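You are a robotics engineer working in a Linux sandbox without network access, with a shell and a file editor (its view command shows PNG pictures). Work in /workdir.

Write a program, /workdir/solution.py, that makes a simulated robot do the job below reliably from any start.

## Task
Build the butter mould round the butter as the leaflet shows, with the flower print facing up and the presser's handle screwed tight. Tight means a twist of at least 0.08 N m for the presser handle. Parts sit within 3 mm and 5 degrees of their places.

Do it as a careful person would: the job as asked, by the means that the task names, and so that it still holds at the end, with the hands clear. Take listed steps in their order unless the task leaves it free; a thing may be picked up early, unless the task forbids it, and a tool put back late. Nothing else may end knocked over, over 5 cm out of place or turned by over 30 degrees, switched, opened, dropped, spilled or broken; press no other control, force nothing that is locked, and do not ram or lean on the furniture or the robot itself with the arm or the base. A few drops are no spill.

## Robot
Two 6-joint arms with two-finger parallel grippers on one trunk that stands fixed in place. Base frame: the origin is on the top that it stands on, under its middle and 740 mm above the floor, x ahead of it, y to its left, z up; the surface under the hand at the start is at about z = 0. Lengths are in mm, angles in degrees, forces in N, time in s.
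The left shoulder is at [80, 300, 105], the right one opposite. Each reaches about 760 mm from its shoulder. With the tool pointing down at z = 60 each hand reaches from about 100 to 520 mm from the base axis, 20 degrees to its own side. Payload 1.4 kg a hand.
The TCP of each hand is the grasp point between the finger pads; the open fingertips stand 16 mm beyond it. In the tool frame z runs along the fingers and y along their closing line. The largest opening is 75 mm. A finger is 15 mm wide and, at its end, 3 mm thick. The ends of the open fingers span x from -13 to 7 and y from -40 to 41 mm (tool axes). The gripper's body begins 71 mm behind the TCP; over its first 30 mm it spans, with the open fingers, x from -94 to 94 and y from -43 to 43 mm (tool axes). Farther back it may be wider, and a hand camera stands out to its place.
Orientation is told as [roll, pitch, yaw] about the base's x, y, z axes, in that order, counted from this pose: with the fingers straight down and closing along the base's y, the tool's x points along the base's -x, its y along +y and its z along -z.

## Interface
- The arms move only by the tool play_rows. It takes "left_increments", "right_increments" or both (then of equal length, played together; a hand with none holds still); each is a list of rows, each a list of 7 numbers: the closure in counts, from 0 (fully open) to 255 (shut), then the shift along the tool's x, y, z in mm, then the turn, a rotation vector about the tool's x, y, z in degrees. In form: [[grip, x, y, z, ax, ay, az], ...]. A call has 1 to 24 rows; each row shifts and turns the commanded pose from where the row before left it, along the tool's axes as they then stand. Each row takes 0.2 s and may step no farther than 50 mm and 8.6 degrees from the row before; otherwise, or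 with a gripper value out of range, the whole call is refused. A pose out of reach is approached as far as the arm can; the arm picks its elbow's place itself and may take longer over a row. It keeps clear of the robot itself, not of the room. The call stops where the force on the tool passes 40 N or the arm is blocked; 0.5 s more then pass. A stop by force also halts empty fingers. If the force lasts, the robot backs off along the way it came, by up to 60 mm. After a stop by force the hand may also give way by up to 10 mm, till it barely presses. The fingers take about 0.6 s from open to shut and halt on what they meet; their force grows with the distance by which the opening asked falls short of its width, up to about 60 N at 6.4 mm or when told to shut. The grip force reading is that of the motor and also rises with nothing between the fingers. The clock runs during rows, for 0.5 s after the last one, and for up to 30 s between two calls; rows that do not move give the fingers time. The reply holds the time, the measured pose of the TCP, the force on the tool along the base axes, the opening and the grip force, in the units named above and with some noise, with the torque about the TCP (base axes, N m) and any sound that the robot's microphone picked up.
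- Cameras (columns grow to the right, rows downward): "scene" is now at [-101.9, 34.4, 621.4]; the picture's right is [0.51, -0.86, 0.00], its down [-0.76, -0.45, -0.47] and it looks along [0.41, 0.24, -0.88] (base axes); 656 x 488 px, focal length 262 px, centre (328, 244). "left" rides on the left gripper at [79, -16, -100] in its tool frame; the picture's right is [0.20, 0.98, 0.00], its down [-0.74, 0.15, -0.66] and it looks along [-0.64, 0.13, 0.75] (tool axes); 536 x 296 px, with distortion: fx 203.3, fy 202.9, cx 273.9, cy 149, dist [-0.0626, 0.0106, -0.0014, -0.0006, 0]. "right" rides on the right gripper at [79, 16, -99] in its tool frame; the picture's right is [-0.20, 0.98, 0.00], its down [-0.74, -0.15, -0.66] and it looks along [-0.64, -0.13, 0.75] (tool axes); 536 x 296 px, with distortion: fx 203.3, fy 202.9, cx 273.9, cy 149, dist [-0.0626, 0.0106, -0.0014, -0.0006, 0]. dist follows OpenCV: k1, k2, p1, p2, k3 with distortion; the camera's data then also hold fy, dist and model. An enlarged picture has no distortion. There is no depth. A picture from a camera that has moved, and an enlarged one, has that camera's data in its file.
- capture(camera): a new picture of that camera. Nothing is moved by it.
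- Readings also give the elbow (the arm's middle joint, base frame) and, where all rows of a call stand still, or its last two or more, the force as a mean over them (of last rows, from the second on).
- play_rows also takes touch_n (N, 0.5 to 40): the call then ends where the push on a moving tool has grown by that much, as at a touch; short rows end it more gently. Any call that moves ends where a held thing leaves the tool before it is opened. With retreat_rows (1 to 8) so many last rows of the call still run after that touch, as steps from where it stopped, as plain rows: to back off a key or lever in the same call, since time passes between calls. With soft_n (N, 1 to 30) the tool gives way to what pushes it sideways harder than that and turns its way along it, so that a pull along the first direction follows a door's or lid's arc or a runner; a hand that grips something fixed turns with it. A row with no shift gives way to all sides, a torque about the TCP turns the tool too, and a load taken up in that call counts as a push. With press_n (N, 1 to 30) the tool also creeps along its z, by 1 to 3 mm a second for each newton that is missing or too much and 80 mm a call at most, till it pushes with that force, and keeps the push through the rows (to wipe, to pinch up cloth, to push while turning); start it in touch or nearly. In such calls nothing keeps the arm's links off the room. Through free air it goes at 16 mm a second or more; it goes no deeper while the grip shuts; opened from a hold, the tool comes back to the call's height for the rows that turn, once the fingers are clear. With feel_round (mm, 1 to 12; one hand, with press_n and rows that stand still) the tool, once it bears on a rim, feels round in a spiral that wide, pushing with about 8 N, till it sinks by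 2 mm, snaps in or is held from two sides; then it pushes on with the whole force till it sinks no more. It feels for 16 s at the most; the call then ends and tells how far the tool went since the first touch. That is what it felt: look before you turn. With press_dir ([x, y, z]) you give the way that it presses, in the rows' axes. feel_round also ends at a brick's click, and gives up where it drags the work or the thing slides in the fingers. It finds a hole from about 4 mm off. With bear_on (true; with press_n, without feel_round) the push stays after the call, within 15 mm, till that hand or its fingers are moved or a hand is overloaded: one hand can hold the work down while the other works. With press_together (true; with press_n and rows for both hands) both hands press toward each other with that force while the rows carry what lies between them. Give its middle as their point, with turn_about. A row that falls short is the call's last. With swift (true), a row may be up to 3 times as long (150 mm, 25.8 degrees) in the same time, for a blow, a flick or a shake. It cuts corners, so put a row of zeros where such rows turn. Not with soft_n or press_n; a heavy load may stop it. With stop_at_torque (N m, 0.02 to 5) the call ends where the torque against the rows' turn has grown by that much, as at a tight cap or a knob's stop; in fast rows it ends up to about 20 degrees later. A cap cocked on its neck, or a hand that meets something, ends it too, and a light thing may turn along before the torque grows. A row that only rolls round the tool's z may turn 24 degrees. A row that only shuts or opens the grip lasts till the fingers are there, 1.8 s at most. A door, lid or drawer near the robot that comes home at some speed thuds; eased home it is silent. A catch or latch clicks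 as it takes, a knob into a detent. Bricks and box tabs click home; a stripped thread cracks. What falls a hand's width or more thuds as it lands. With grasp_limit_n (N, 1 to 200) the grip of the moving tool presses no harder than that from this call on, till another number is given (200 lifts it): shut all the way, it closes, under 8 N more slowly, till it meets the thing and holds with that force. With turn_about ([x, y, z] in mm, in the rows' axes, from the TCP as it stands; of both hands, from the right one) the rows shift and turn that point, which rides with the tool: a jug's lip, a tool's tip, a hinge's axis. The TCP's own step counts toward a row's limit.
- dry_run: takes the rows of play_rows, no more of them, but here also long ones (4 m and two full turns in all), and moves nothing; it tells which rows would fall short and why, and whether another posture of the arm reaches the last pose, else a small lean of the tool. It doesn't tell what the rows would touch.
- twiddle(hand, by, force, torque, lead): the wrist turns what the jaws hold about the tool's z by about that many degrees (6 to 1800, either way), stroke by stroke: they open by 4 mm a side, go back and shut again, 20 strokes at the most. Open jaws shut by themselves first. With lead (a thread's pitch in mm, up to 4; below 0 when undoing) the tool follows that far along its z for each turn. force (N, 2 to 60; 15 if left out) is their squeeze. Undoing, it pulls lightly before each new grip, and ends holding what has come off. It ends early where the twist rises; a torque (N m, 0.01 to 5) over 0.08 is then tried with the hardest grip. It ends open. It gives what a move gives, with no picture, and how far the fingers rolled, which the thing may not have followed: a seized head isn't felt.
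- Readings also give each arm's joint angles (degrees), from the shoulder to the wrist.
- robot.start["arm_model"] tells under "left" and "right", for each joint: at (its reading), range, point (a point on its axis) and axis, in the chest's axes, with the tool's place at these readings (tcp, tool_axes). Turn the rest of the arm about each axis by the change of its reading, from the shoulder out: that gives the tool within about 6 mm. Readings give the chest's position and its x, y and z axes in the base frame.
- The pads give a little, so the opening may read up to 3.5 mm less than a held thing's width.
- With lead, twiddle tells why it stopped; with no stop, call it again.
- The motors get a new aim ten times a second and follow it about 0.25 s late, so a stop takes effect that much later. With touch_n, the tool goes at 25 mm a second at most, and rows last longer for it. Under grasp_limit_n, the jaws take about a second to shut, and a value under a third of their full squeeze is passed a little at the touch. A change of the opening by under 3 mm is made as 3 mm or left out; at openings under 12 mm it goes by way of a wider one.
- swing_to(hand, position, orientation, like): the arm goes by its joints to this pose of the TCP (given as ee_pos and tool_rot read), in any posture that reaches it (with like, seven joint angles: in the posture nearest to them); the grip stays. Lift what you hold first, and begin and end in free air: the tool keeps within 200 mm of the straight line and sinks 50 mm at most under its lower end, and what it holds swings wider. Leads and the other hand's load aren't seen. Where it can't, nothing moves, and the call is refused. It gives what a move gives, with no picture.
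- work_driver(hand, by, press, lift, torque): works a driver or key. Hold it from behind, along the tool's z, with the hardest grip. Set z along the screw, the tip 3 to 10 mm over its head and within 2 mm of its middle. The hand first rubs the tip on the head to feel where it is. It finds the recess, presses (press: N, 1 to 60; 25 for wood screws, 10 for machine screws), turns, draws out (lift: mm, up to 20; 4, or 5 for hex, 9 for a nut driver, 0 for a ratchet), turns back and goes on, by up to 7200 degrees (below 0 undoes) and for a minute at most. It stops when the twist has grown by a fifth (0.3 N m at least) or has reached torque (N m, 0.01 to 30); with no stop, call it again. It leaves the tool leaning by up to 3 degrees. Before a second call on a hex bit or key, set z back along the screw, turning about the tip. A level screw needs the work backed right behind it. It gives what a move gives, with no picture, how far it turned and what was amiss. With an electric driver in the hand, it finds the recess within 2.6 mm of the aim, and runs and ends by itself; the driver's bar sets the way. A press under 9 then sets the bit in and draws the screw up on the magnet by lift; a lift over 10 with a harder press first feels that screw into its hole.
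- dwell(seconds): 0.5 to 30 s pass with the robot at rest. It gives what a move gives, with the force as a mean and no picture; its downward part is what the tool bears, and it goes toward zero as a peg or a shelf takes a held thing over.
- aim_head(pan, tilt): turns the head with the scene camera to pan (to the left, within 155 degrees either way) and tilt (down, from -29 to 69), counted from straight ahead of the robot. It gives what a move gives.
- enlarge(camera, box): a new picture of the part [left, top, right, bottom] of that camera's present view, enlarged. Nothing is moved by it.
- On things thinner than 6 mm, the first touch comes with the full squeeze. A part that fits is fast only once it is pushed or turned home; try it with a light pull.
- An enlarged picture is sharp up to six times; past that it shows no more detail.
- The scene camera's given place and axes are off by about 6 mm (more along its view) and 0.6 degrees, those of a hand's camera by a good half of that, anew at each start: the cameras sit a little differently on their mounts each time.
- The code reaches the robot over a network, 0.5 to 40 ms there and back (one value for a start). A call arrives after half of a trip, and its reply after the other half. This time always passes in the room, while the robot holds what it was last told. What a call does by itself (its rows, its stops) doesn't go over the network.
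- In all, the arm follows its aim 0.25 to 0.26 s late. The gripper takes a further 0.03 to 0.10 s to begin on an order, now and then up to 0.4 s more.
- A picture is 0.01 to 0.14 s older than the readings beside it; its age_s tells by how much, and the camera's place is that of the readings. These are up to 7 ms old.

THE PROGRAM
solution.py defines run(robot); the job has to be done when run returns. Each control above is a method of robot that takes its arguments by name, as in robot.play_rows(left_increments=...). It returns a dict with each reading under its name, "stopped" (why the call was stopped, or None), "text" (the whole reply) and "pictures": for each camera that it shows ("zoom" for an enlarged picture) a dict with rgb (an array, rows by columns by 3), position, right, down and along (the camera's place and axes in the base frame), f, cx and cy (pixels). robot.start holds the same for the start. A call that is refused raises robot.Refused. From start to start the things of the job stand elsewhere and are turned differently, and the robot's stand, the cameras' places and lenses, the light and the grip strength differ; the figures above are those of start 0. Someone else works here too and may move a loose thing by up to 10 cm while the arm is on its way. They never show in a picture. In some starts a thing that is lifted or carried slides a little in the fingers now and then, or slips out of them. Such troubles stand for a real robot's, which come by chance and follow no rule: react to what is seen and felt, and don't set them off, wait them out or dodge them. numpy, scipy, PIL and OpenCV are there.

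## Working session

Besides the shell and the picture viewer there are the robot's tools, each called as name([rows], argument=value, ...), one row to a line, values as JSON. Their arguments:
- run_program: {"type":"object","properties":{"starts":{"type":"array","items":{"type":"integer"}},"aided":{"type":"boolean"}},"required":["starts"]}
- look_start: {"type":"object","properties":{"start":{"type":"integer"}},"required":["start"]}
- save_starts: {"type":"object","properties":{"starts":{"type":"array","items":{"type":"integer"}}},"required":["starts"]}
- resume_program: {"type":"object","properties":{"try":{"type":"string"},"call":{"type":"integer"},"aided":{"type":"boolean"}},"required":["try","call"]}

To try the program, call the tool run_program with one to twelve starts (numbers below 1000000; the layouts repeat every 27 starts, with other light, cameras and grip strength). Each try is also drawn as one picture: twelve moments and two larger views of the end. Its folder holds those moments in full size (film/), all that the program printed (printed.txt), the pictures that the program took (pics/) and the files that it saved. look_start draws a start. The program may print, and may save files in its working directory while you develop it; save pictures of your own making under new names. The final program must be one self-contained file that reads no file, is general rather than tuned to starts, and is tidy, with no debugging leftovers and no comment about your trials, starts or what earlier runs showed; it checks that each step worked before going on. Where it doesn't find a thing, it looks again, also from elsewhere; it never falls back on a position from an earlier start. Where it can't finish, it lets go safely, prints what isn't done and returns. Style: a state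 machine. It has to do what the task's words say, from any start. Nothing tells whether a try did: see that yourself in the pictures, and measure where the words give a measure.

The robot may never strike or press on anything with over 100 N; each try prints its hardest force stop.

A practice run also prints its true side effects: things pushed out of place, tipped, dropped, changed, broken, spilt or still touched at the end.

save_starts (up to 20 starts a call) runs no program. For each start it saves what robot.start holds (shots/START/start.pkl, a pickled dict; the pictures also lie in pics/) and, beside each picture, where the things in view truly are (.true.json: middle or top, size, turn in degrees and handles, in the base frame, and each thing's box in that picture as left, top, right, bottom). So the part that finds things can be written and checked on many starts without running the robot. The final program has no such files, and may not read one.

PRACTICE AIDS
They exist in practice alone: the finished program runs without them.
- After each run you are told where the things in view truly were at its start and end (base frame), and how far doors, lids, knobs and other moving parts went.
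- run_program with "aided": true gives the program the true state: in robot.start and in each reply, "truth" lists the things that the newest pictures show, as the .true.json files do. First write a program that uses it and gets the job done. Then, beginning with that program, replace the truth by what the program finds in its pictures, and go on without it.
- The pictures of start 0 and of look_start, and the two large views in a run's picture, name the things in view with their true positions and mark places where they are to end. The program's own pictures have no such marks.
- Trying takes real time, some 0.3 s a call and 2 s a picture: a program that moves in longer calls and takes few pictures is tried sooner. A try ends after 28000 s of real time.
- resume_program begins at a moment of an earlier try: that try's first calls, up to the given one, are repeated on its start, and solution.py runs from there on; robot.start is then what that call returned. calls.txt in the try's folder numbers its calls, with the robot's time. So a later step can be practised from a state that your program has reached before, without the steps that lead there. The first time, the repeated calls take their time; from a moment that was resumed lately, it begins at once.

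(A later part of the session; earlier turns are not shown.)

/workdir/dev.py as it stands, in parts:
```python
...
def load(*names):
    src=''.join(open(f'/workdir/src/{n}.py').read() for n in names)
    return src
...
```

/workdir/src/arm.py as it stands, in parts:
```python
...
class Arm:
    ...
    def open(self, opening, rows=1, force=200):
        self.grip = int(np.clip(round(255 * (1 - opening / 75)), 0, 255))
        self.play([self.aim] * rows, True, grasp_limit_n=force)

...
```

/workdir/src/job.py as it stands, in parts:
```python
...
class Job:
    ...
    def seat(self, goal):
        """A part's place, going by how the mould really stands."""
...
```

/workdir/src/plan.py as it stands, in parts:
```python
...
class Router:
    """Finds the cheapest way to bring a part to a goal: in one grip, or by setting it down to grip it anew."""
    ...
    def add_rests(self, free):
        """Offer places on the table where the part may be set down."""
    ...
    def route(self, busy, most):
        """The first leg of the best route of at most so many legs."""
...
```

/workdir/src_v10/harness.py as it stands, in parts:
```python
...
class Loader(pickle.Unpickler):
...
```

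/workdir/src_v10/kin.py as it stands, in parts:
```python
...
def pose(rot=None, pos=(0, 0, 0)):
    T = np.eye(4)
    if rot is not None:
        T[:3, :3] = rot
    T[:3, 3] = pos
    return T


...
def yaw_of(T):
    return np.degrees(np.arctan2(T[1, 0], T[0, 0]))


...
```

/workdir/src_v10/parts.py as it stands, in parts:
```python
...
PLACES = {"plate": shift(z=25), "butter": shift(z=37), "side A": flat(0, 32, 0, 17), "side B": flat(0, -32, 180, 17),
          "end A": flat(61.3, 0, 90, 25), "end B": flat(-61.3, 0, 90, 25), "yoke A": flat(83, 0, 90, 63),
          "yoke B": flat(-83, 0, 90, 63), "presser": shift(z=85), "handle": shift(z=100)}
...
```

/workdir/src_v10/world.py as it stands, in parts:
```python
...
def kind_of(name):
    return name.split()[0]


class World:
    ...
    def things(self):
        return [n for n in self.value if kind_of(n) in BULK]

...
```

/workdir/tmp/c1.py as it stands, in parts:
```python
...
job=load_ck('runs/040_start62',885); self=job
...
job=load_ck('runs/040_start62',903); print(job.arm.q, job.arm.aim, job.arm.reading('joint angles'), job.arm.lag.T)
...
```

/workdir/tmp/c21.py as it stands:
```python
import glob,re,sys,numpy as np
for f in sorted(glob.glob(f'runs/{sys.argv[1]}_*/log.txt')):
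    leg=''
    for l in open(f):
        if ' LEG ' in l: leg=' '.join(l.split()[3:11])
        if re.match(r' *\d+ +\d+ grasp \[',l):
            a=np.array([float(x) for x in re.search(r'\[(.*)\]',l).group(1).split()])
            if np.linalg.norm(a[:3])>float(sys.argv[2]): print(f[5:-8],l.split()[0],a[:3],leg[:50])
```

run_program(starts=[218,219,224,227,231,233,234,235,237,238,240,241], aided=true)

```text
start 218: the program ran to its end; ended at 1149 s after 826 calls; force stops 0; side effects: none; picture: runs/050_start218/film.png
truly, at the start (base frame, mm): butter mould base middle [401.0, 66.0, 18.0], turned -155.0 degrees; flower print plate middle [137.0, -109.0, 6.0], turned 170.0 degrees; chilled butter block middle [338.0, -191.0, 28.0], turned -82.0 degrees; grooved side board middle [368.0, 398.0, 46.0], turned -93.0 degrees; end board middle [274.0, 355.0, 42.0], turned -3.0 degrees; clamping yoke middle [453.0, 494.0, 21.0], turned -172.0 degrees; grooved side board middle [322.0, 400.0, 46.0], turned -93.0 degrees; end board middle [278.0, 449.0, 42.0], turned -3.0 degrees; clamping yoke middle [364.0, 561.0, 21.0], turned 37.0 degrees; presser plate middle [208.0, -382.0, 15.0], turned -151.0 degrees; presser handle middle [374.0, -370.0, 17.0], turned -23.0 degrees; butter saucer middle [338.0, -191.0, 6.0], turned -82.0 degrees; board rack middle [322.0, 400.0, 11.0], turned -93.0 degrees; milk setting bowl middle [592.0, -390.0, 42.0], turned -92.0 degrees; cream crock middle [642.0, 559.0, 97.0], turned -92.0 degrees
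truly, at the end (base frame, mm): butter mould base middle [401.0, 66.0, 18.0], turned -155.0 degrees; chilled butter block middle [401.0, 66.0, 64.0], turned 24.0 degrees; grooved side board middle [414.0, 37.0, 58.0], turned -156.0 degrees; end board middle [457.0, 91.0, 62.0], turned -155.0 degrees; clamping yoke middle [477.0, 100.0, 87.0], turned 24.0 degrees; grooved side board middle [387.0, 95.0, 58.0], turned 24.0 degrees; end board middle [345.0, 40.0, 62.0], turned -155.0 degrees; clamping yoke middle [325.0, 32.0, 87.0], turned -156.0 degrees; presser plate middle [400.0, 66.0, 103.0], turned -157.0 degrees; presser handle middle [400.0, 66.0, 130.0], turned 11.0 degrees
The mould is built and its handle is tight.

start 219: the program ran to its end; ended at 1286 s after 925 calls; force stops 0; side effects: none; picture: runs/050_start219/film.png
truly, at the start (base frame, mm): butter mould base middle [398.0, -45.0, 18.0], turned -11.0 degrees; flower print plate middle [119.0, -172.0, 6.0], turned 173.0 degrees; chilled butter block middle [194.0, 60.0, 24.0], turned 63.0 degrees; grooved side board middle [461.0, 156.0, 46.0], turned -114.0 degrees; end board middle [358.0, 150.0, 42.0], turned -24.0 degrees; clamping yoke middle [418.0, 333.0, 21.0], turned -71.0 degrees; grooved side board middle [419.0, 175.0, 46.0], turned -114.0 degrees; end board middle [396.0, 236.0, 42.0], turned -24.0 degrees; presser plate middle [160.0, -415.0, 15.0], turned 62.0 degrees; presser handle middle [348.0, -429.0, 17.0], turned -117.0 degrees; butter saucer middle [333.0, -264.0, 6.0], turned -91.0 degrees; board rack middle [419.0, 175.0, 11.0], turned -114.0 degrees; cream crock middle [606.0, 449.0, 97.0], turned -91.0 degrees; milk setting bowl middle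 [573.0, -500.0, 42.0], turned -91.0 degrees; leaflet middle [655.0, -58.0, 133.0], turned -92.0 degrees
truly, at the end (base frame, mm): butter mould base middle [398.0, -45.0, 18.0], turned -11.0 degrees; flower print plate middle [398.0, -44.0, 34.0], turned 169.0 degrees; chilled butter block middle [398.0, -44.0, 64.0], turned 170.0 degrees; grooved side board middle [404.0, -13.0, 58.0], turned -11.0 degrees; end board middle [458.0, -56.0, 62.0], turned -11.0 degrees; clamping yoke middle [316.0, -28.0, 87.0], turned 169.0 degrees; grooved side board middle [391.0, -76.0, 58.0], turned 169.0 degrees; end board middle [337.0, -33.0, 62.0], turned 169.0 degrees; clamping yoke middle [479.0, -61.0, 87.0], turned 169.0 degrees; presser plate middle [396.0, -44.0, 103.0], turned 167.0 degrees; presser handle middle [396.0, -44.0, 130.0], turned 123.0 degrees
The mould is built and its handle is tight.

start 224: the program ran to its end; ended at 711 s after 556 calls; force stops 0; side effects: none; picture: runs/050_start224/film.png
truly, at the start (base frame, mm): butter mould base middle [492.0, 172.0, 18.0], turned -175.0 degrees; flower print plate middle [267.0, 42.0, 6.0], turned -102.0 degrees; chilled butter block middle [192.0, 86.0, 24.0], turned 63.0 degrees; grooved side board middle [461.0, 492.0, 46.0], turned -105.0 degrees; end board middle [360.0, 470.0, 42.0], turned -15.0 degrees; clamping yoke middle [148.0, 438.0, 21.0], turned -141.0 degrees; grooved side board middle [417.0, 504.0, 46.0], turned -105.0 degrees; end board middle [385.0, 561.0, 42.0], turned -15.0 degrees; clamping yoke middle [558.0, 560.0, 21.0], turned 168.0 degrees; presser plate middle [100.0, -71.0, 15.0], turned -11.0 degrees; presser handle middle [265.0, -203.0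, 17.0], turned 8.0 degrees; milk setting bowl middle [550.0, -294.0, 42.0], turned -102.0 degrees; board rack middle [417.0, 504.0, 11.0], turned -105.0 degrees; butter saucer middle [359.0, -18.0, 6.0], turned -102.0 degrees
truly, at the end (base frame, mm): butter mould base middle [492.0, 172.0, 18.0], turned -175.0 degrees; chilled butter block middle [491.0, 173.0, 64.0], turned -176.0 degrees; grooved side board middle [488.0, 204.0, 58.0], turned 5.0 degrees; end board middle [552.0, 177.0, 62.0], turned -175.0 degrees; clamping yoke middle [409.0, 165.0, 87.0], turned -175.0 degrees; grooved side board middle [494.0, 140.0, 58.0], turned -175.0 degrees; end board middle [431.0, 167.0, 62.0], turned -175.0 degrees; clamping yoke middle [558.0, 560.0, 21.0], turned 168.0 degrees; presser plate middle [100.0, -71.0, 15.0], turned -11.0 degrees; presser handle middle [265.0, -203.0, 17.0], turned 8.0 degrees
Not done: yoke A, presser, handle (the hands cannot bring the yoke to its place).

start 227: the program ran to its end; ended at 1190 s after 889 calls; force stops 0; side effects: none; picture: runs/050_start227/film.png
truly, at the start (base frame, mm): butter mould base middle [297.0, -202.0, 18.0], turned 17.0 degrees; flower print plate middle [91.0, -433.0, 6.0], turned -4.0 degrees; chilled butter block middle [359.0, -631.0, 24.0], turned -25.0 degrees; grooved side board middle [389.0, 41.0, 46.0], turned -126.0 degrees; end board middle [287.0, 57.0, 42.0], turned -36.0 degrees; clamping yoke middle [146.0, 116.0, 21.0], turned 27.0 degrees; grooved side board middle [352.0, 68.0, 46.0], turned -126.0 degrees; end board middle [342.0, 133.0, 42.0], turned -36.0 degrees; clamping yoke middle [408.0, 260.0, 21.0], turned 163.0 degrees; presser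 plate middle [230.0, -718.0, 15.0], turned 106.0 degrees; presser handle middle [446.0, -436.0, 17.0], turned 177.0 degrees; leaflet middle [583.0, -301.0, 133.0], turned -89.0 degrees; butter saucer middle [347.0, -460.0, 6.0], turned -90.0 degrees; cream crock middle [604.0, 260.0, 97.0], turned -90.0 degrees; board rack middle [352.0, 68.0, 11.0], turned -126.0 degrees; milk setting bowl middle [591.0, -690.0, 42.0], turned -90.0 degrees
truly, at the end (base frame, mm): butter mould base middle [297.0, -202.0, 18.0], turned 17.0 degrees; chilled butter block middle [296.0, -201.0, 64.0], turned 16.0 degrees; grooved side board middle [287.0, -170.0, 58.0], turned 16.0 degrees; end board middle [237.0, -219.0, 62.0], turned 16.0 degrees; clamping yoke middle [376.0, -178.0, 87.0], turned 16.0 degrees; grooved side board middle [306.0, -232.0, 58.0], turned -164.0 degrees; end board middle [355.0, -184.0, 62.0], turned -163.0 degrees; clamping yoke middle [217.0, -224.0, 87.0], turned 16.0 degrees; presser plate middle [296.0, -201.0, 103.0], turned -165.0 degrees; presser handle middle [296.0, -201.0, 130.0], turned -152.0 degrees
The mould is built and its handle is tight.

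start 231: the program ran to its end; ended at 58 s after 89 calls; force stops 0; side effects: none; picture: runs/050_start231/film.png
truly, at the start (base frame, mm): butter mould base middle [263.0, -75.0, 18.0], turned -23.0 degrees; flower print plate middle [464.0, -65.0, 6.0], turned -87.0 degrees; chilled butter block middle [264.0, -321.0, 24.0], turned 86.0 degrees; grooved side board middle [337.0, 241.0, 46.0], turned -92.0 degrees; end board middle [243.0, 197.0, 42.0], turned -2.0 degrees; clamping yoke middle [99.0, 97.0, 21.0], turned -167.0 degrees; grooved side board middle [291.0, 243.0, 46.0], turned -92.0 degrees; end board middle [246.0, 291.0, 42.0], turned -2.0 degrees; clamping yoke middle [163.0, 221.0, 21.0], turned 27.0 degrees; presser plate middle [338.0, -465.0, 15.0], turned -76.0 degrees; presser handle middle [461.0, -455.0, 17.0], turned -45.0 degrees; butter saucer middle [413.0, -287.0, 6.0], turned -79.0 degrees; board rack middle [291.0, 243.0, 11.0], turned -92.0 degrees; cream crock middle [528.0, 468.0, 97.0], turned -79.0 degrees; leaflet middle [615.0, 101.0, 133.0], turned -87.0 degrees; milk setting bowl middle [697.0, -467.0, 42.0], turned -79.0 degrees
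truly, at the end (base frame, mm): butter mould base middle [263.0, -75.0, 18.0], turned -23.0 degrees; flower print plate middle [464.0, -65.0, 6.0], turned -87.0 degrees; chilled butter block middle [264.0, -321.0, 24.0], turned 86.0 degrees; grooved side board middle [337.0, 241.0, 46.0], turned -92.0 degrees; end board middle [243.0, 197.0, 42.0], turned -2.0 degrees; clamping yoke middle [99.0, 97.0, 21.0], turned -167.0 degrees; grooved side board middle [291.0, 243.0, 46.0], turned -92.0 degrees; end board middle [246.0, 291.0, 42.0], turned -2.0 degrees; clamping yoke middle [163.0, 221.0, 21.0], turned 27.0 degrees; presser plate middle [338.0, -465.0, 15.0], turned -76.0 degrees; presser handle middle [461.0, -455.0, 17.0], turned -45.0 degrees
Not done: plate, butter, side A, side B, end A, end B, yoke A, yoke B, presser, handle (the hands cannot bring the plate to its place).

start 233: the program ran to its end; ended at 1119 s after 795 calls; force stops 0; side effects: none; picture: runs/050_start233/film.png
truly, at the start (base frame, mm): butter mould base middle [442.0, 178.0, 18.0], turned 64.0 degrees; flower print plate middle [205.0, 63.0, 6.0], turned -67.0 degrees; chilled butter block middle [265.0, 182.0, 24.0], turned -112.0 degrees; grooved side board middle [553.0, 455.0, 46.0], turned -101.0 degrees; end board middle [454.0, 427.0, 42.0], turned -11.0 degrees; clamping yoke middle [321.0, 567.0, 21.0], turned 27.0 degrees; grooved side board middle [508.0, 464.0, 46.0], turned -101.0 degrees; end board middle [472.0, 519.0, 42.0], turned -11.0 degrees; clamping yoke middle [221.0, 404.0, 21.0], turned 173.0 degrees; presser plate middle [130.0, -106.0, 15.0], turned 139.0 degrees; presser handle middle [357.0, -189.0, 17.0], turned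 -71.0 degrees; milk setting bowl middle [531.0, -328.0, 42.0], turned -104.0 degrees; butter saucer middle [348.0, -46.0, 6.0], turned -104.0 degrees; board rack middle [508.0, 464.0, 11.0], turned -101.0 degrees
truly, at the end (base frame, mm): butter mould base middle [442.0, 178.0, 18.0], turned 64.0 degrees; chilled butter block middle [441.0, 177.0, 64.0], turned 64.0 degrees; grooved side board middle [471.0, 164.0, 58.0], turned -116.0 degrees; end board middle [414.0, 123.0, 62.0], turned -116.0 degrees; clamping yoke middle [405.0, 104.0, 87.0], turned -116.0 degrees; grooved side board middle [413.0, 193.0, 58.0], turned 64.0 degrees; end board middle [469.0, 234.0, 62.0], turned -116.0 degrees; clamping yoke middle [478.0, 253.0, 87.0], turned 64.0 degrees; presser plate middle [442.0, 180.0, 103.0], turned 62.0 degrees; presser handle middle [442.0, 180.0, 130.0], turned 2.0 degrees
The mould is built and its handle is tight.

start 234: the program ran to its end; ended at 1028 s after 798 calls; force stops 0; side effects: none; picture: runs/050_start234/film.png
truly, at the start (base frame, mm): butter mould base middle [259.0, -223.0, 18.0], turned -85.0 degrees; flower print plate middle [112.0, -468.0, 6.0], turned 134.0 degrees; chilled butter block middle [433.0, -261.0, 24.0], turned 134.0 degrees; grooved side board middle [259.0, 90.0, 46.0], turned -76.0 degrees; end board middle [180.0, 23.0, 42.0], turned 14.0 degrees; clamping yoke middle [411.0, -161.0, 21.0], turned -61.0 degrees; grooved side board middle [214.0, 79.0, 46.0], turned -76.0 degrees; end board middle [158.0, 114.0, 42.0], turned 14.0 degrees; clamping yoke middle [252.0, 272.0, 21.0], turned 50.0 degrees; presser plate middle [156.0, -606.0, 15.0], turned 25.0 degrees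; presser handle middle [406.0, -690.0, 17.0], turned -177.0 degrees; butter saucer middle [392.0, -450.0, 6.0], turned -82.0 degrees; cream crock middle [548.0, 298.0, 97.0], turned -82.0 degrees; board rack middle [214.0, 79.0, 11.0], turned -76.0 degrees; leaflet middle [651.0, -146.0, 133.0], turned -89.0 degrees; milk setting bowl middle [666.0, -645.0, 42.0], turned -82.0 degrees
truly, at the end (base frame, mm): butter mould base middle [259.0, -223.0, 18.0], turned -86.0 degrees; chilled butter block middle [259.0, -223.0, 64.0], turned -87.0 degrees; grooved side board middle [226.0, -225.0, 58.0], turned 94.0 degrees; end board middle [253.0, -161.0, 62.0], turned -86.0 degrees; clamping yoke middle [264.0, -305.0, 87.0], turned -86.0 degrees; grooved side board middle [290.0, -221.0, 58.0], turned -86.0 degrees; end board middle [264.0, -284.0, 62.0], turned -86.0 degrees; clamping yoke middle [252.0, -141.0, 87.0], turned -86.0 degrees; presser plate middle [258.0, -223.0, 103.0], turned -88.0 degrees; presser handle middle [258.0, -223.0, 130.0], turned -133.0 degrees
The mould is built and its handle is tight.

start 235: the program ran to its end; ended at 1035 s after 784 calls; force stops 0; side effects: none; picture: runs/050_start235/film.png
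truly, at the start (base frame, mm): butter mould base middle [293.0, 56.0, 18.0], turned -96.0 degrees; flower print plate middle [102.0, -94.0, 6.0], turned -144.0 degrees; chilled butter block middle [462.0, 7.0, 24.0], turned 65.0 degrees; grooved side board middle [424.0, 310.0, 46.0], turned -84.0 degrees; end board middle [338.0, 253.0, 42.0], turned 6.0 degrees; clamping yoke middle [154.0, 166.0, 21.0], turned 171.0 degrees; grooved side board middle [379.0, 305.0, 46.0], turned -84.0 degrees; end board middle [328.0, 347.0, 42.0], turned 6.0 degrees; clamping yoke middle [204.0, 408.0, 21.0], turned -164.0 degrees; presser plate middle [212.0, -306.0, 15.0], turned 71.0 degrees; presser handle middle [223.0, -195.0, 17.0], turned -14.0 degrees; board rack middle [379.0, 305.0, 11.0], turned -84.0 degrees; butter saucer middle [333.0, -189.0, 6.0], turned -96.0 degrees; milk setting bowl middle [553.0, -444.0, 42.0], turned -96.0 degrees; cream crock middle [661.0, 500.0, 97.0], turned -96.0 degrees; leaflet middle [646.0, -33.0, 133.0], turned -101.0 degrees
truly, at the end (base frame, mm): butter mould base middle [293.0, 56.0, 18.0], turned -96.0 degrees; chilled butter block middle [292.0, 56.0, 64.0], turned 84.0 degrees; grooved side board middle [325.0, 53.0, 58.0], turned -96.0 degrees; end board middle [299.0, 118.0, 62.0], turned 84.0 degrees; clamping yoke middle [285.0, -26.0, 87.0], turned 84.0 degrees; grooved side board middle [261.0, 60.0, 58.0], turned 84.0 degrees; end board middle [287.0, -5.0, 62.0], turned -96.0 degrees; clamping yoke middle [302.0, 139.0, 87.0], turned -96.0 degrees; presser plate middle [294.0, 58.0, 103.0], turned -98.0 degrees; presser handle middle [294.0, 58.0, 130.0], turned -174.0 degrees
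The mould is built and its handle is tight.

start 237: the program ran to its end; ended at 788 s after 595 calls; force stops 0; side effects: none; picture: runs/050_start237/film.png
truly, at the start (base frame, mm): butter mould base middle [327.0, 22.0, 18.0], turned -61.0 degrees; flower print plate middle [186.0, -211.0, 6.0], turned -170.0 degrees; chilled butter block middle [212.0, -408.0, 24.0], turned 112.0 degrees; grooved side board middle [320.0, 283.0, 46.0], turned -84.0 degrees; end board middle [234.0, 227.0, 42.0], turned 6.0 degrees; clamping yoke middle [452.0, 329.0, 21.0], turned -148.0 degrees; grooved side board middle [275.0, 278.0, 46.0], turned -84.0 degrees; end board middle [224.0, 320.0, 42.0], turned 6.0 degrees; clamping yoke middle [379.0, 476.0, 21.0], turned -24.0 degrees; presser plate middle [386.0, -448.0, 15.0], turned 84.0 degrees; presser handle middle [250.0, -271.0, 17.0], turned 102.0 degrees; butter saucer middle [371.0, -219.0, 6.0], turned -84.0 degrees; board rack middle [275.0, 278.0, 11.0], turned -84.0 degrees; cream crock middle [548.0, 524.0, 97.0], turned -84.0 degrees; leaflet middle [660.0, 179.0, 133.0], turned -89.0 degrees; milk setting bowl middle [639.0, -422.0, 42.0], turned -84.0 degrees
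truly, at the end (base frame, mm): butter mould base middle [327.0, 22.0, 18.0], turned -61.0 degrees; chilled butter block middle [326.0, 23.0, 64.0], turned 120.0 degrees; grooved side board middle [355.0, 38.0, 58.0], turned -61.0 degrees; end board middle [357.0, -30.0, 62.0], turned -61.0 degrees; clamping yoke middle [286.0, 94.0, 87.0], turned -61.0 degrees; grooved side board middle [299.0, 7.0, 58.0], turned 119.0 degrees; end board middle [297.0, 76.0, 62.0], turned -61.0 degrees; clamping yoke middle [367.0, -50.0, 87.0], turned -61.0 degrees; presser plate middle [454.0, -425.0, 15.0], turned 87.0 degrees; presser handle middle [250.0, -271.0, 17.0], turned 102.0 degrees
Not done: presser, handle (the hands cannot bring the presser to its place).

start 238: the program ran to its end; ended at 1267 s after 961 calls; force stops 0; side effects: none; picture: runs/050_start238/film.png
truly, at the start (base frame, mm): butter mould base middle [400.0, 23.0, 18.0], turned -24.0 degrees; flower print plate middle [169.0, -34.0, 6.0], turned 66.0 degrees; chilled butter block middle [302.0, -450.0, 24.0], turned -4.0 degrees; grooved side board middle [417.0, 279.0, 46.0], turned -103.0 degrees; end board middle [317.0, 254.0, 42.0], turned -13.0 degrees; clamping yoke middle [188.0, 468.0, 21.0], turned -31.0 degrees; grooved side board middle [372.0, 290.0, 46.0], turned -103.0 degrees; end board middle [338.0, 346.0, 42.0], turned -13.0 degrees; clamping yoke middle [332.0, 486.0, 21.0], turned 177.0 degrees; presser plate middle [189.0, -320.0, 15.0], turned -72.0 degrees; presser handle middle [287.0, -364.0, 17.0], turned 173.0 degrees; board rack middle [372.0, 290.0, 11.0], turned -103.0 degrees; butter saucer middle [347.0, -240.0, 6.0], turned -90.0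 degrees; milk setting bowl middle [593.0, -469.0, 42.0], turned -90.0 degrees; cream crock middle [599.0, 481.0, 97.0], turned -90.0 degrees; leaflet middle [686.0, -25.0, 133.0], turned -91.0 degrees
truly, at the end (base frame, mm): butter mould base middle [400.0, 23.0, 18.0], turned -24.0 degrees; grooved side board middle [412.0, 52.0, 58.0], turned -24.0 degrees; end board middle [456.0, -2.0, 62.0], turned -24.0 degrees; clamping yoke middle [324.0, 57.0, 87.0], turned -24.0 degrees; grooved side board middle [386.0, -6.0, 58.0], turned 156.0 degrees; end board middle [343.0, 48.0, 62.0], turned 156.0 degrees; clamping yoke middle [476.0, -11.0, 87.0], turned -24.0 degrees; presser plate middle [398.0, 24.0, 103.0], turned 155.0 degrees; presser handle middle [398.0, 24.0, 130.0], turned 94.0 degrees
The mould is built and its handle is tight.

start 240: the program ran to its end; ended at 1261 s after 930 calls; force stops 0; side effects: none; picture: runs/050_start240/film.png
truly, at the start (base frame, mm): butter mould base middle [300.0, -186.0, 18.0], turned 18.0 degrees; flower print plate middle [487.0, -554.0, 6.0], turned -133.0 degrees; chilled butter block middle [494.0, -190.0, 24.0], turned -86.0 degrees; grooved side board middle [343.0, 160.0, 46.0], turned -52.0 degrees; end board middle [300.0, 66.0, 42.0], turned 38.0 degrees; clamping yoke middle [254.0, -71.0, 21.0], turned 117.0 degrees; grooved side board middle [307.0, 131.0, 46.0], turned -52.0 degrees; end board middle [242.0, 140.0, 42.0], turned 38.0 degrees; clamping yoke middle [258.0, 335.0, 21.0], turned -156.0 degrees; presser plate middle [195.0, -441.0, 15.0], turned 123.0 degrees; presser handle middle [336.0, -418.0, 17.0], turned 73.0 degrees; board rack middle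 [307.0, 131.0, 11.0], turned -52.0 degrees; cream crock middle [522.0, 414.0, 97.0], turned -78.0 degrees; butter saucer middle [428.0, -344.0, 6.0], turned -78.0 degrees; leaflet middle [646.0, 2.0, 133.0], turned -64.0 degrees
truly, at the end (base frame, mm): butter mould base middle [300.0, -186.0, 18.0], turned 18.0 degrees; chilled butter block middle [300.0, -186.0, 64.0], turned -161.0 degrees; grooved side board middle [290.0, -156.0, 58.0], turned 18.0 degrees; end board middle [241.0, -205.0, 62.0], turned 17.0 degrees; clamping yoke middle [379.0, -161.0, 87.0], turned 18.0 degrees; grooved side board middle [310.0, -217.0, 58.0], turned -162.0 degrees; end board middle [359.0, -167.0, 62.0], turned 17.0 degrees; clamping yoke middle [221.0, -212.0, 87.0], turned -162.0 degrees; presser plate middle [300.0, -187.0, 103.0], turned -164.0 degrees; presser handle middle [300.0, -187.0, 130.0], turned -149.0 degrees
The mould is built and its handle is tight.

start 241: the program ran to its end; ended at 1039 s after 768 calls; force stops 0; side effects: none; picture: runs/050_start241/film.png
truly, at the start (base frame, mm): butter mould base middle [285.0, -239.0, 18.0], turned 162.0 degrees; flower print plate middle [186.0, -416.0, 6.0], turned 94.0 degrees; chilled butter block middle [36.0, -492.0, 24.0], turned 128.0 degrees; grooved side board middle [343.0, 19.0, 46.0], turned -104.0 degrees; end board middle [242.0, -4.0, 42.0], turned -14.0 degrees; clamping yoke middle [452.0, -30.0, 21.0], turned -19.0 degrees; grooved side board middle [298.0, 30.0, 46.0], turned -104.0 degrees; end board middle [265.0, 87.0, 42.0], turned -14.0 degrees; clamping yoke middle [124.0, -69.0, 21.0], turned -169.0 degrees; presser plate middle [200.0, -675.0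, 15.0], turned -28.0 degrees; presser handle middle [402.0, -505.0, 17.0], turned -177.0 degrees; leaflet middle [609.0, -269.0, 133.0], turned -99.0 degrees; butter saucer middle [306.0, -461.0, 6.0], turned -97.0 degrees; cream crock middle [642.0, 225.0, 97.0], turned -97.0 degrees; board rack middle [298.0, 30.0, 11.0], turned -104.0 degrees; milk setting bowl middle [522.0, -718.0, 42.0], turned -97.0 degrees
truly, at the end (base frame, mm): butter mould base middle [285.0, -239.0, 18.0], turned 162.0 degrees; flower print plate middle [285.0, -239.0, 34.0], turned 162.0 degrees; chilled butter block middle [284.0, -240.0, 64.0], turned 161.0 degrees; grooved side board middle [295.0, -208.0, 58.0], turned -18.0 degrees; end board middle [226.0, -219.0, 62.0], turned -19.0 degrees; clamping yoke middle [206.0, -212.0, 87.0], turned -18.0 degrees; grooved side board middle [274.0, -269.0, 58.0], turned 162.0 degrees; end board middle [343.0, -257.0, 62.0], turned -19.0 degrees; clamping yoke middle [364.0, -264.0, 87.0], turned -18.0 degrees; presser plate middle [284.0, -238.0, 103.0], turned -20.0 degrees; presser handle middle [284.0, -238.0, 130.0], turned 46.0 degrees
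The mould is built and its handle is tight.
```

```bash
cd /workdir; grep -H "SETBACK\|Error\|SOUND\|STOPPED" runs/050_*/log.txt | grep -v "left the tool" | sed 's/runs.050_start//; s/.log.txt//' | cut -c1-150; python3 tmp/c21.py 050 3
```

```text
219: 140   154 SETBACK the butter does not sit right
224: 123   143 SETBACK the butter does not sit right
224: 508   675 SETBACK the hands cannot bring the yoke to its place
224: 520   692 SETBACK the hands cannot bring the yoke to its place
224: 529   692 SETBACK the hands cannot bring the yoke to its place
224: 538   692 SETBACK the hands cannot bring the yoke to its place
224: 547   692 SETBACK the hands cannot bring the yoke to its place
224: 556   692 SETBACK the hands cannot bring the yoke to its place
231:  24    28 SETBACK the hands cannot bring the plate to its place
231:  37    28 SETBACK the hands cannot bring the plate to its place
231:  50    28 SETBACK the hands cannot bring the plate to its place
231:  63    28 SETBACK the hands cannot bring the plate to its place
231:  76    28 SETBACK the hands cannot bring the plate to its place
231:  89    28 SETBACK the hands cannot bring the plate to its place
234: 123   143 SETBACK the butter does not sit right
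237: 130   142 SETBACK the butter does not sit right
237: 557   762 SETBACK the presser has been moved
237: 567   772 SETBACK the hands cannot bring the presser to its place
237: 574   772 SETBACK the hands cannot bring the presser to its place
237: 581   772 SETBACK the hands cannot bring the presser to its place
237: 588   772 SETBACK the hands cannot bring the presser to its place
237: 595   772 SETBACK the hands cannot bring the presser to its place
238: 137   166 SETBACK the butter does not sit right
238: 195   222 SETBACK the butter does not sit right
240: 164   198 SETBACK the side 2 does not sit right
240: 585   807 SETBACK the presser has been moved
050_start234 343 [-2.23  0.57 -2.01] yoke 2 right yoke B lean 10.00 [-1.74
050_start240 87 [-0.13 -1.21  2.94] butter right butter lean 10.00 [-1.74 0. 32.89]
```

```bash
cd /workdir; cat > tmp/c24.py <<'E'
exec(open('/workdir/tmp/rp.py').read().split("if __name__")[0])
import time
for a in sys.argv[1:]:
    d,n,name=a.split(':'); job,_,_=Loader(open(f'runs/{d}/ck/{int(n):04d}.pkl','rb')).load(); w=job.world
    print(a,{k:(*w.pose(k)[:3,3].round().astype(int).tolist(),int(yaw_of(w.pose(k)))) for k in w.things() if w.parent[k] is None})
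    print(' joints',w.value['left joints'],w.value['right joints'])
    goals={g:job.seat(g) for g in PLACES if g not in job.filled and kind_of(g)==kind_of(name)}
    for righting in (False,True):
        r=Router(w,name,goals,job.failed,None,righting)
        a=np.isfinite(r.costs).sum((1,3)); t=time.time(); r.add_rests(job.eyes.bare); b=np.isfinite(r.costs).sum((1,3))
        leg=r.route(None,3+righting)
        print(' reach',a.tolist(),'checked',b[:len(a)].tolist(),'rests',len(b)-len(a),leg and (leg.side,leg.goal,leg.cost),time.time()-t)
E
python3 tmp/c24.py "050_start224:508:yoke 2" "050_start224:508:yoke 1" 050_start231:24:plate 050_start237:567:presser
```

```text
050_start224:508:yoke 2 {'leaflet': (778, 156, 0, 78), 'crock': (670, 570, 0, 0), 'bowl': (560, -290, 0, 0), 'base': (489, 175, 3, 5), 'rack': (415, 506, 0, -104), 'saucer': (367, -18, 0, 75), 'presser': (100, -69, 0, 169), 'handle': (261, -175, 13, -83), 'yoke 2': (555, 563, 0, 77)}
 joints [ 0.18  0.35  0.1   3.04 -0.37  0.78] [-0.  0.  0.  0. -0. -0.]
 reach [[38, 0], [49, 0]] checked [[0, 0], [49, 0]] rests 0 None 0.13147759437561035
 reach [[70, 0], [49, 0]] checked [[0, 0], [49, 0]] rests 0 None 0.18736648559570312
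050_start224:508:yoke 1 {'leaflet': (778, 156, 0, 78), 'crock': (670, 570, 0, 0), 'bowl': (560, -290, 0, 0), 'base': (489, 175, 3, 5), 'rack': (415, 506, 0, -104), 'saucer': (367, -18, 0, 75), 'presser': (100, -69, 0, 169), 'handle': (261, -175, 13, -83), 'yoke 2': (555, 563, 0, 77)}
 joints [ 0.18  0.35  0.1   3.04 -0.37  0.78] [-0.  0.  0.  0. -0. -0.]
 reach [[93, 25], [49, 0]] checked [[27, 14], [49, 0]] rests 267 ('left', 'yoke A', np.float64(3.832620048522949)) 0.5772805213928223
 reach [[241, 53], [49, 0]] checked [[49, 22], [49, 0]] rests 1000 ('left', 'yoke A', np.float64(3.832620048522949)) 2.3586456775665283
050_start231:24:plate {'leaflet': (598, 108, 0, 93), 'crock': (510, 450, 0, 0), 'bowl': (690, -450, 0, 0), 'base': (265, -70, 3, 157), 'rack': (293, 247, 0, -91), 'butter': (266, -316, 1, 86), 'saucer': (412, -279, 0, 96), 'plate': (465, -61, 0, 93), 'presser': (340, -460, 0, 103), 'yoke 1': (165, 225, 0, -63), 'yoke 2': (101, 101, 0, -76), 'handle': (479, -432, 14, -134)}
 joints [-0.  0. -0. -0.  0. -0.] [-0.  0.  0.  0. -0.  0.]
 reach [[30, 115], [62, 169]] checked [[0, 0], [60, 161]] rests 0 None 0.5453224182128906
 reach [[60, 223], [62, 169]] checked [[0, 0], [60, 161]] rests 0 None 0.7853903770446777
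050_start237:567:presser {'leaflet': (646, 180, 0, 93), 'crock': (530, 510, 0, 0), 'bowl': (630, -400, 0, 0), 'base': (326, 23, 3, 119), 'rack': (272, 279, 0, -83), 'saucer': (367, -216, 0, 96), 'presser': (456, -423, 0, 87), 'handle': (227, -276, 13, 10)}
 joints [ 0.    0.4   0.33 -2.02  1.01  2.44] [ 0.02  0.27 -0.15  0.73  1.48 -0.14]
 reach [[0, 164], [64, 111]] checked [[0, 0], [61, 101]] rests 0 None 0.5134127140045166
 reach [[0, 326], [64, 111]] checked [[0, 0], [61, 101]] rests 0 None 0.7319080829620361
```

```bash
cd /workdir; cat src/find.py; python3 - <<'E'
import json,glob
for f in sorted(glob.glob('shots/*/pics/*scene.true.json'))[:8]:
    d=json.load(open(f)); d=d['things'] if isinstance(d,dict) else d
    print(f[6:10],[(t['name'][:6],t['size'],t.get('tilt')) for t in d if t['name'] in('leaflet','cream crock','milk setting bowl')])
E
```

```text
# ---------------------------------------------------------------- spotting things by their colour

def grid(xs, ys, zs):
    return np.stack(np.meshgrid(xs, ys, zs, indexing="ij"), -1).reshape(-1, 3).astype(float)


def colour_maps(view):
    """How much each pixel looks like each material, judged against the colour of the table."""
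    logs = np.log(cv2.GaussianBlur(view.rgb.astype(np.float32), (0, 0), 0.7) + 8)
    pixels = view.project(grid(np.arange(50, 560, 10), np.arange(-600, 600, 10), [0]))
    seen = lookup(logs, pixels[view.covers(pixels)][None])[0] if view.covers(pixels).sum() > 50 else logs[::8, ::8].reshape(-1, 3)
    plain = seen.mean(1) + 2 * (seen[:, 0] - seen[:, 2])
    logs -= np.median(seen[plain <= np.percentile(plain, 70)], 0)
    bright, red = logs.mean(2), logs[..., 0] - logs[..., 2]
    green = logs[..., 1] - (logs[..., 0] + logs[..., 2]) / 2

    def over(value, limit, width):
        return np.clip(0.5 + (value - limit) / width, 0, 1)

    warm, light = over(red, 0.25, 0.2), over(bright, 0.5, 0.3)
    yellow = warm * over(green, 0.12, 0.06) * over(bright, 0.3, 0.3)
    return {"table": (1 - warm) * (1 - light), "wood": warm * (1 - yellow), "yellow": yellow,
            "pale": warm * over(bright, 0.4, 0.3), "dark": warm * (1 - light),
            "white": (1 - warm) * light, "light": over(bright, 0.35, 0.3), "clay": warm * (1 - over(green, 0.0, 0.08))}


Outline = namedtuple("Outline", "colour inside foot top normals yaws step")


def boxy(colour, x, y, z, step, inside=None):
    """Points within a box of these half widths and height, and points just clear of its lower and upper rim."""
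    u, v = np.linspace(-0.85, 0.85, 6), np.linspace(-0.7, 0.7, 3)
    normals = np.array([(0, s, 0) for s in (-1, 1) for _ in u] + [(s, 0, 0) for s in (-1, 1) for _ in v], float)
    rim = np.r_[grid(u * x, [-y], [0]), grid(u * x, [y], [0]), grid([-x, x], v * y, [0])] + normals * (4 + step / 2)
    if inside is None:
        inside = grid(u * x, v * y, [0.1 * z, 0.9 * z])
    return Outline(colour, inside, rim, rim + z * UP, normals, np.arange(0, 180, min(np.degrees(step / x), 15)), step)


def potty(colour, foot, top, z):
    ring = np.c_[circle(0, 0, 1), np.zeros(16)]
    inside = np.r_[ring * 0.9 * foot, ring * 0.9 * top + z * UP, ring * 0.45 * (foot + top) + z / 2 * UP]
    return Outline(colour, inside, ring * (foot + 15), ring * (top + 15) + z * UP, ring, [0], 10)


def sheet():
    face = grid(np.linspace(-195, 195, 9), [0], [8, 20, 120, 240])
    face[:, 1] = 96 - 0.51 * face[:, 2]
    rim = np.r_[grid(np.linspace(-195, 195, 9), [110], [0]), grid([-228, 228], [94, 85], [8])]
    return Outline("white", face, rim, rim, 0 * rim, np.arange(45, 136, 3), 12)


def outline(kind, rest):
    """What to look for where a thing rests this way."""
    if kind in OUTLINES and (rest[2, 2] > 0.9) != (kind == "handle"):
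        return OUTLINES[kind]
    x, y, z = np.ptp(apply(rest, corners(kind)), axis=0)
    return boxy("dark" if kind in ("yoke", "handle") else "yellow" if kind == "butter" else "wood", x / 2, y / 2, z, 6)


OUTLINES = {
    "leaflet": sheet(), "crock": potty("clay", 80, 100, 193), "bowl": potty("light", 80, 150, 85),
    "base": boxy("wood", 130, 70, 25, 12), "rack": boxy("wood", 97, 58, 80, 12),
    "butter": boxy("yellow", 52, 23.5, 48, 7), "saucer": boxy("white", 75, 45, 10, 9),
    "plate": boxy("pale", 54, 25, 12, 7), "presser": boxy("pale", 54, 25, 15, 7),
    "yoke": boxy("dark", 51, 7, 42, 5, np.r_[grid(np.linspace(-45, 45, 8), [0], [27, 38]), grid([-45, 45], [0], [6, 16])]),
    "handle": boxy("dark", 24, 16, 32, 5, grid([-18, -6, 6, 18], [-9, 0, 9], [17])),
}


def spot(kind, o, view, hidden, most, possible):
    """The likeliest places of an outline on the table, with scores; pixels that known things cover count for little."""
    maps = view.maps
    own, free = maps[o.colour] * (1 - hidden), np.maximum(maps["table"], 0.8 * hidden)
    if kind == "crock":
        free = 1 - own
    own = np.maximum(own, 0.35 * hidden)
    places = grid(np.arange(-110, 780, o.step), np.arange(-900, 900, o.step), [0])
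    places = places[possible(places)]
    pixels = view.project(places + o.inside[:, 2].mean() * UP)
    places = places[view.covers(pixels) & (cv2.blur(own, (7, 7))[tuple(np.clip(pixels, 0, view.size - 1).astype(int).T[::-1])] > 0.4)]
    if not len(places):
        return []

    def scores(places, yaw):
        R = turn("z", yaw)[:3, :3]
        facing = (view.T[:3, 3] - places) @ (o.normals @ R.T).T > (o.foot * o.normals).sum(1)
        rim = places[:, None] + np.where(facing[..., None], o.foot @ R.T, o.top @ R.T)
        within = lookup(own, view.project(places[:, None] + o.inside @ R.T)).mean(1)
        return within * within * lookup(free, view.project(rim)).mean(1)

    table = np.array([np.concatenate([scores(part, yaw) for part in np.array_split(places, len(places) // 8000 + 1)])
                      for yaw in o.yaws])
    found = []
    while len(found) < most and table.max() > 0.12:
        k, i = np.unravel_index(table.argmax(), table.shape)
        found.append((float(table[k, i]), flat(*places[i, :2], o.yaws[k])))
        table[:, np.linalg.norm(places - places[i], axis=1) < max(3 * o.step, 25)] = 0
    return found


def table_top(view, hidden):
    """A mask of the table's top with all that stands within its outline."""
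    bare = cv2.morphologyEx(np.uint8(view.maps["table"] - hidden > 0.9), cv2.MORPH_OPEN, np.ones((7, 7), np.uint8))
    _, labels, stats, _ = cv2.connectedComponentsWithStats(bare)
    areas = np.r_[0, stats[1:, cv2.CC_STAT_AREA]]
    hull = cv2.convexHull(np.argwhere(areas[labels] >= 0.1 * areas.max())[:, ::-1].astype(np.int32))
    return cv2.fillConvexPoly(np.zeros(bare.shape, np.float32), hull, 1.0)


def cover(view, corners, grow=1):
    """A mask of the pixels within the hulls of these sets of points."""
    mask = np.zeros(view.rgb.shape[:2], np.float32)
    for points in corners:
        if (apply(inv(view.T), points)[:, 2] > 5).all():
            hull = cv2.convexHull(np.clip(view.project(points), -3000, 3000).round().astype(np.int32))
            cv2.fillConvexPoly(mask, hull, 1.0)
    return cv2.dilate(mask, np.ones((2 * grow + 1,) * 2, np.uint8))
0/pi [('milk s', [304.0, 296.0, 85.0], 0), ('leafle', [420.0, 193.0, 265.0], 0)]
1/pi [('milk s', [304.0, 296.0, 85.0], 0), ('leafle', [420.0, 193.0, 265.0], 0)]
10/p [('leafle', [420.0, 193.0, 265.0], 0), ('cream ', [220.0, 214.0, 193.0], 0)]
11/p [('leafle', [420.0, 193.0, 265.0], 0), ('cream ', [220.0, 214.0, 193.0], 0), ('milk s', [304.0, 296.0, 85.0], 0)]
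12/p [('milk s', [304.0, 296.0, 85.0], 0), ('cream ', [220.0, 214.0, 193.0], 0)]
13/p [('cream ', [220.0, 214.0, 193.0], 0), ('leafle', [420.0, 193.0, 265.0], 0)]
14/p [('cream ', [220.0, 214.0, 193.0], 0), ('leafle', [420.0, 193.0, 265.0], 0), ('milk s', [304.0, 296.0, 85.0], 0)]
15/p [('cream ', [220.0, 214.0, 193.0], 0), ('leafle', [420.0, 193.0, 265.0], 0), ('milk s', [304.0, 296.0, 85.0], 0)]
```

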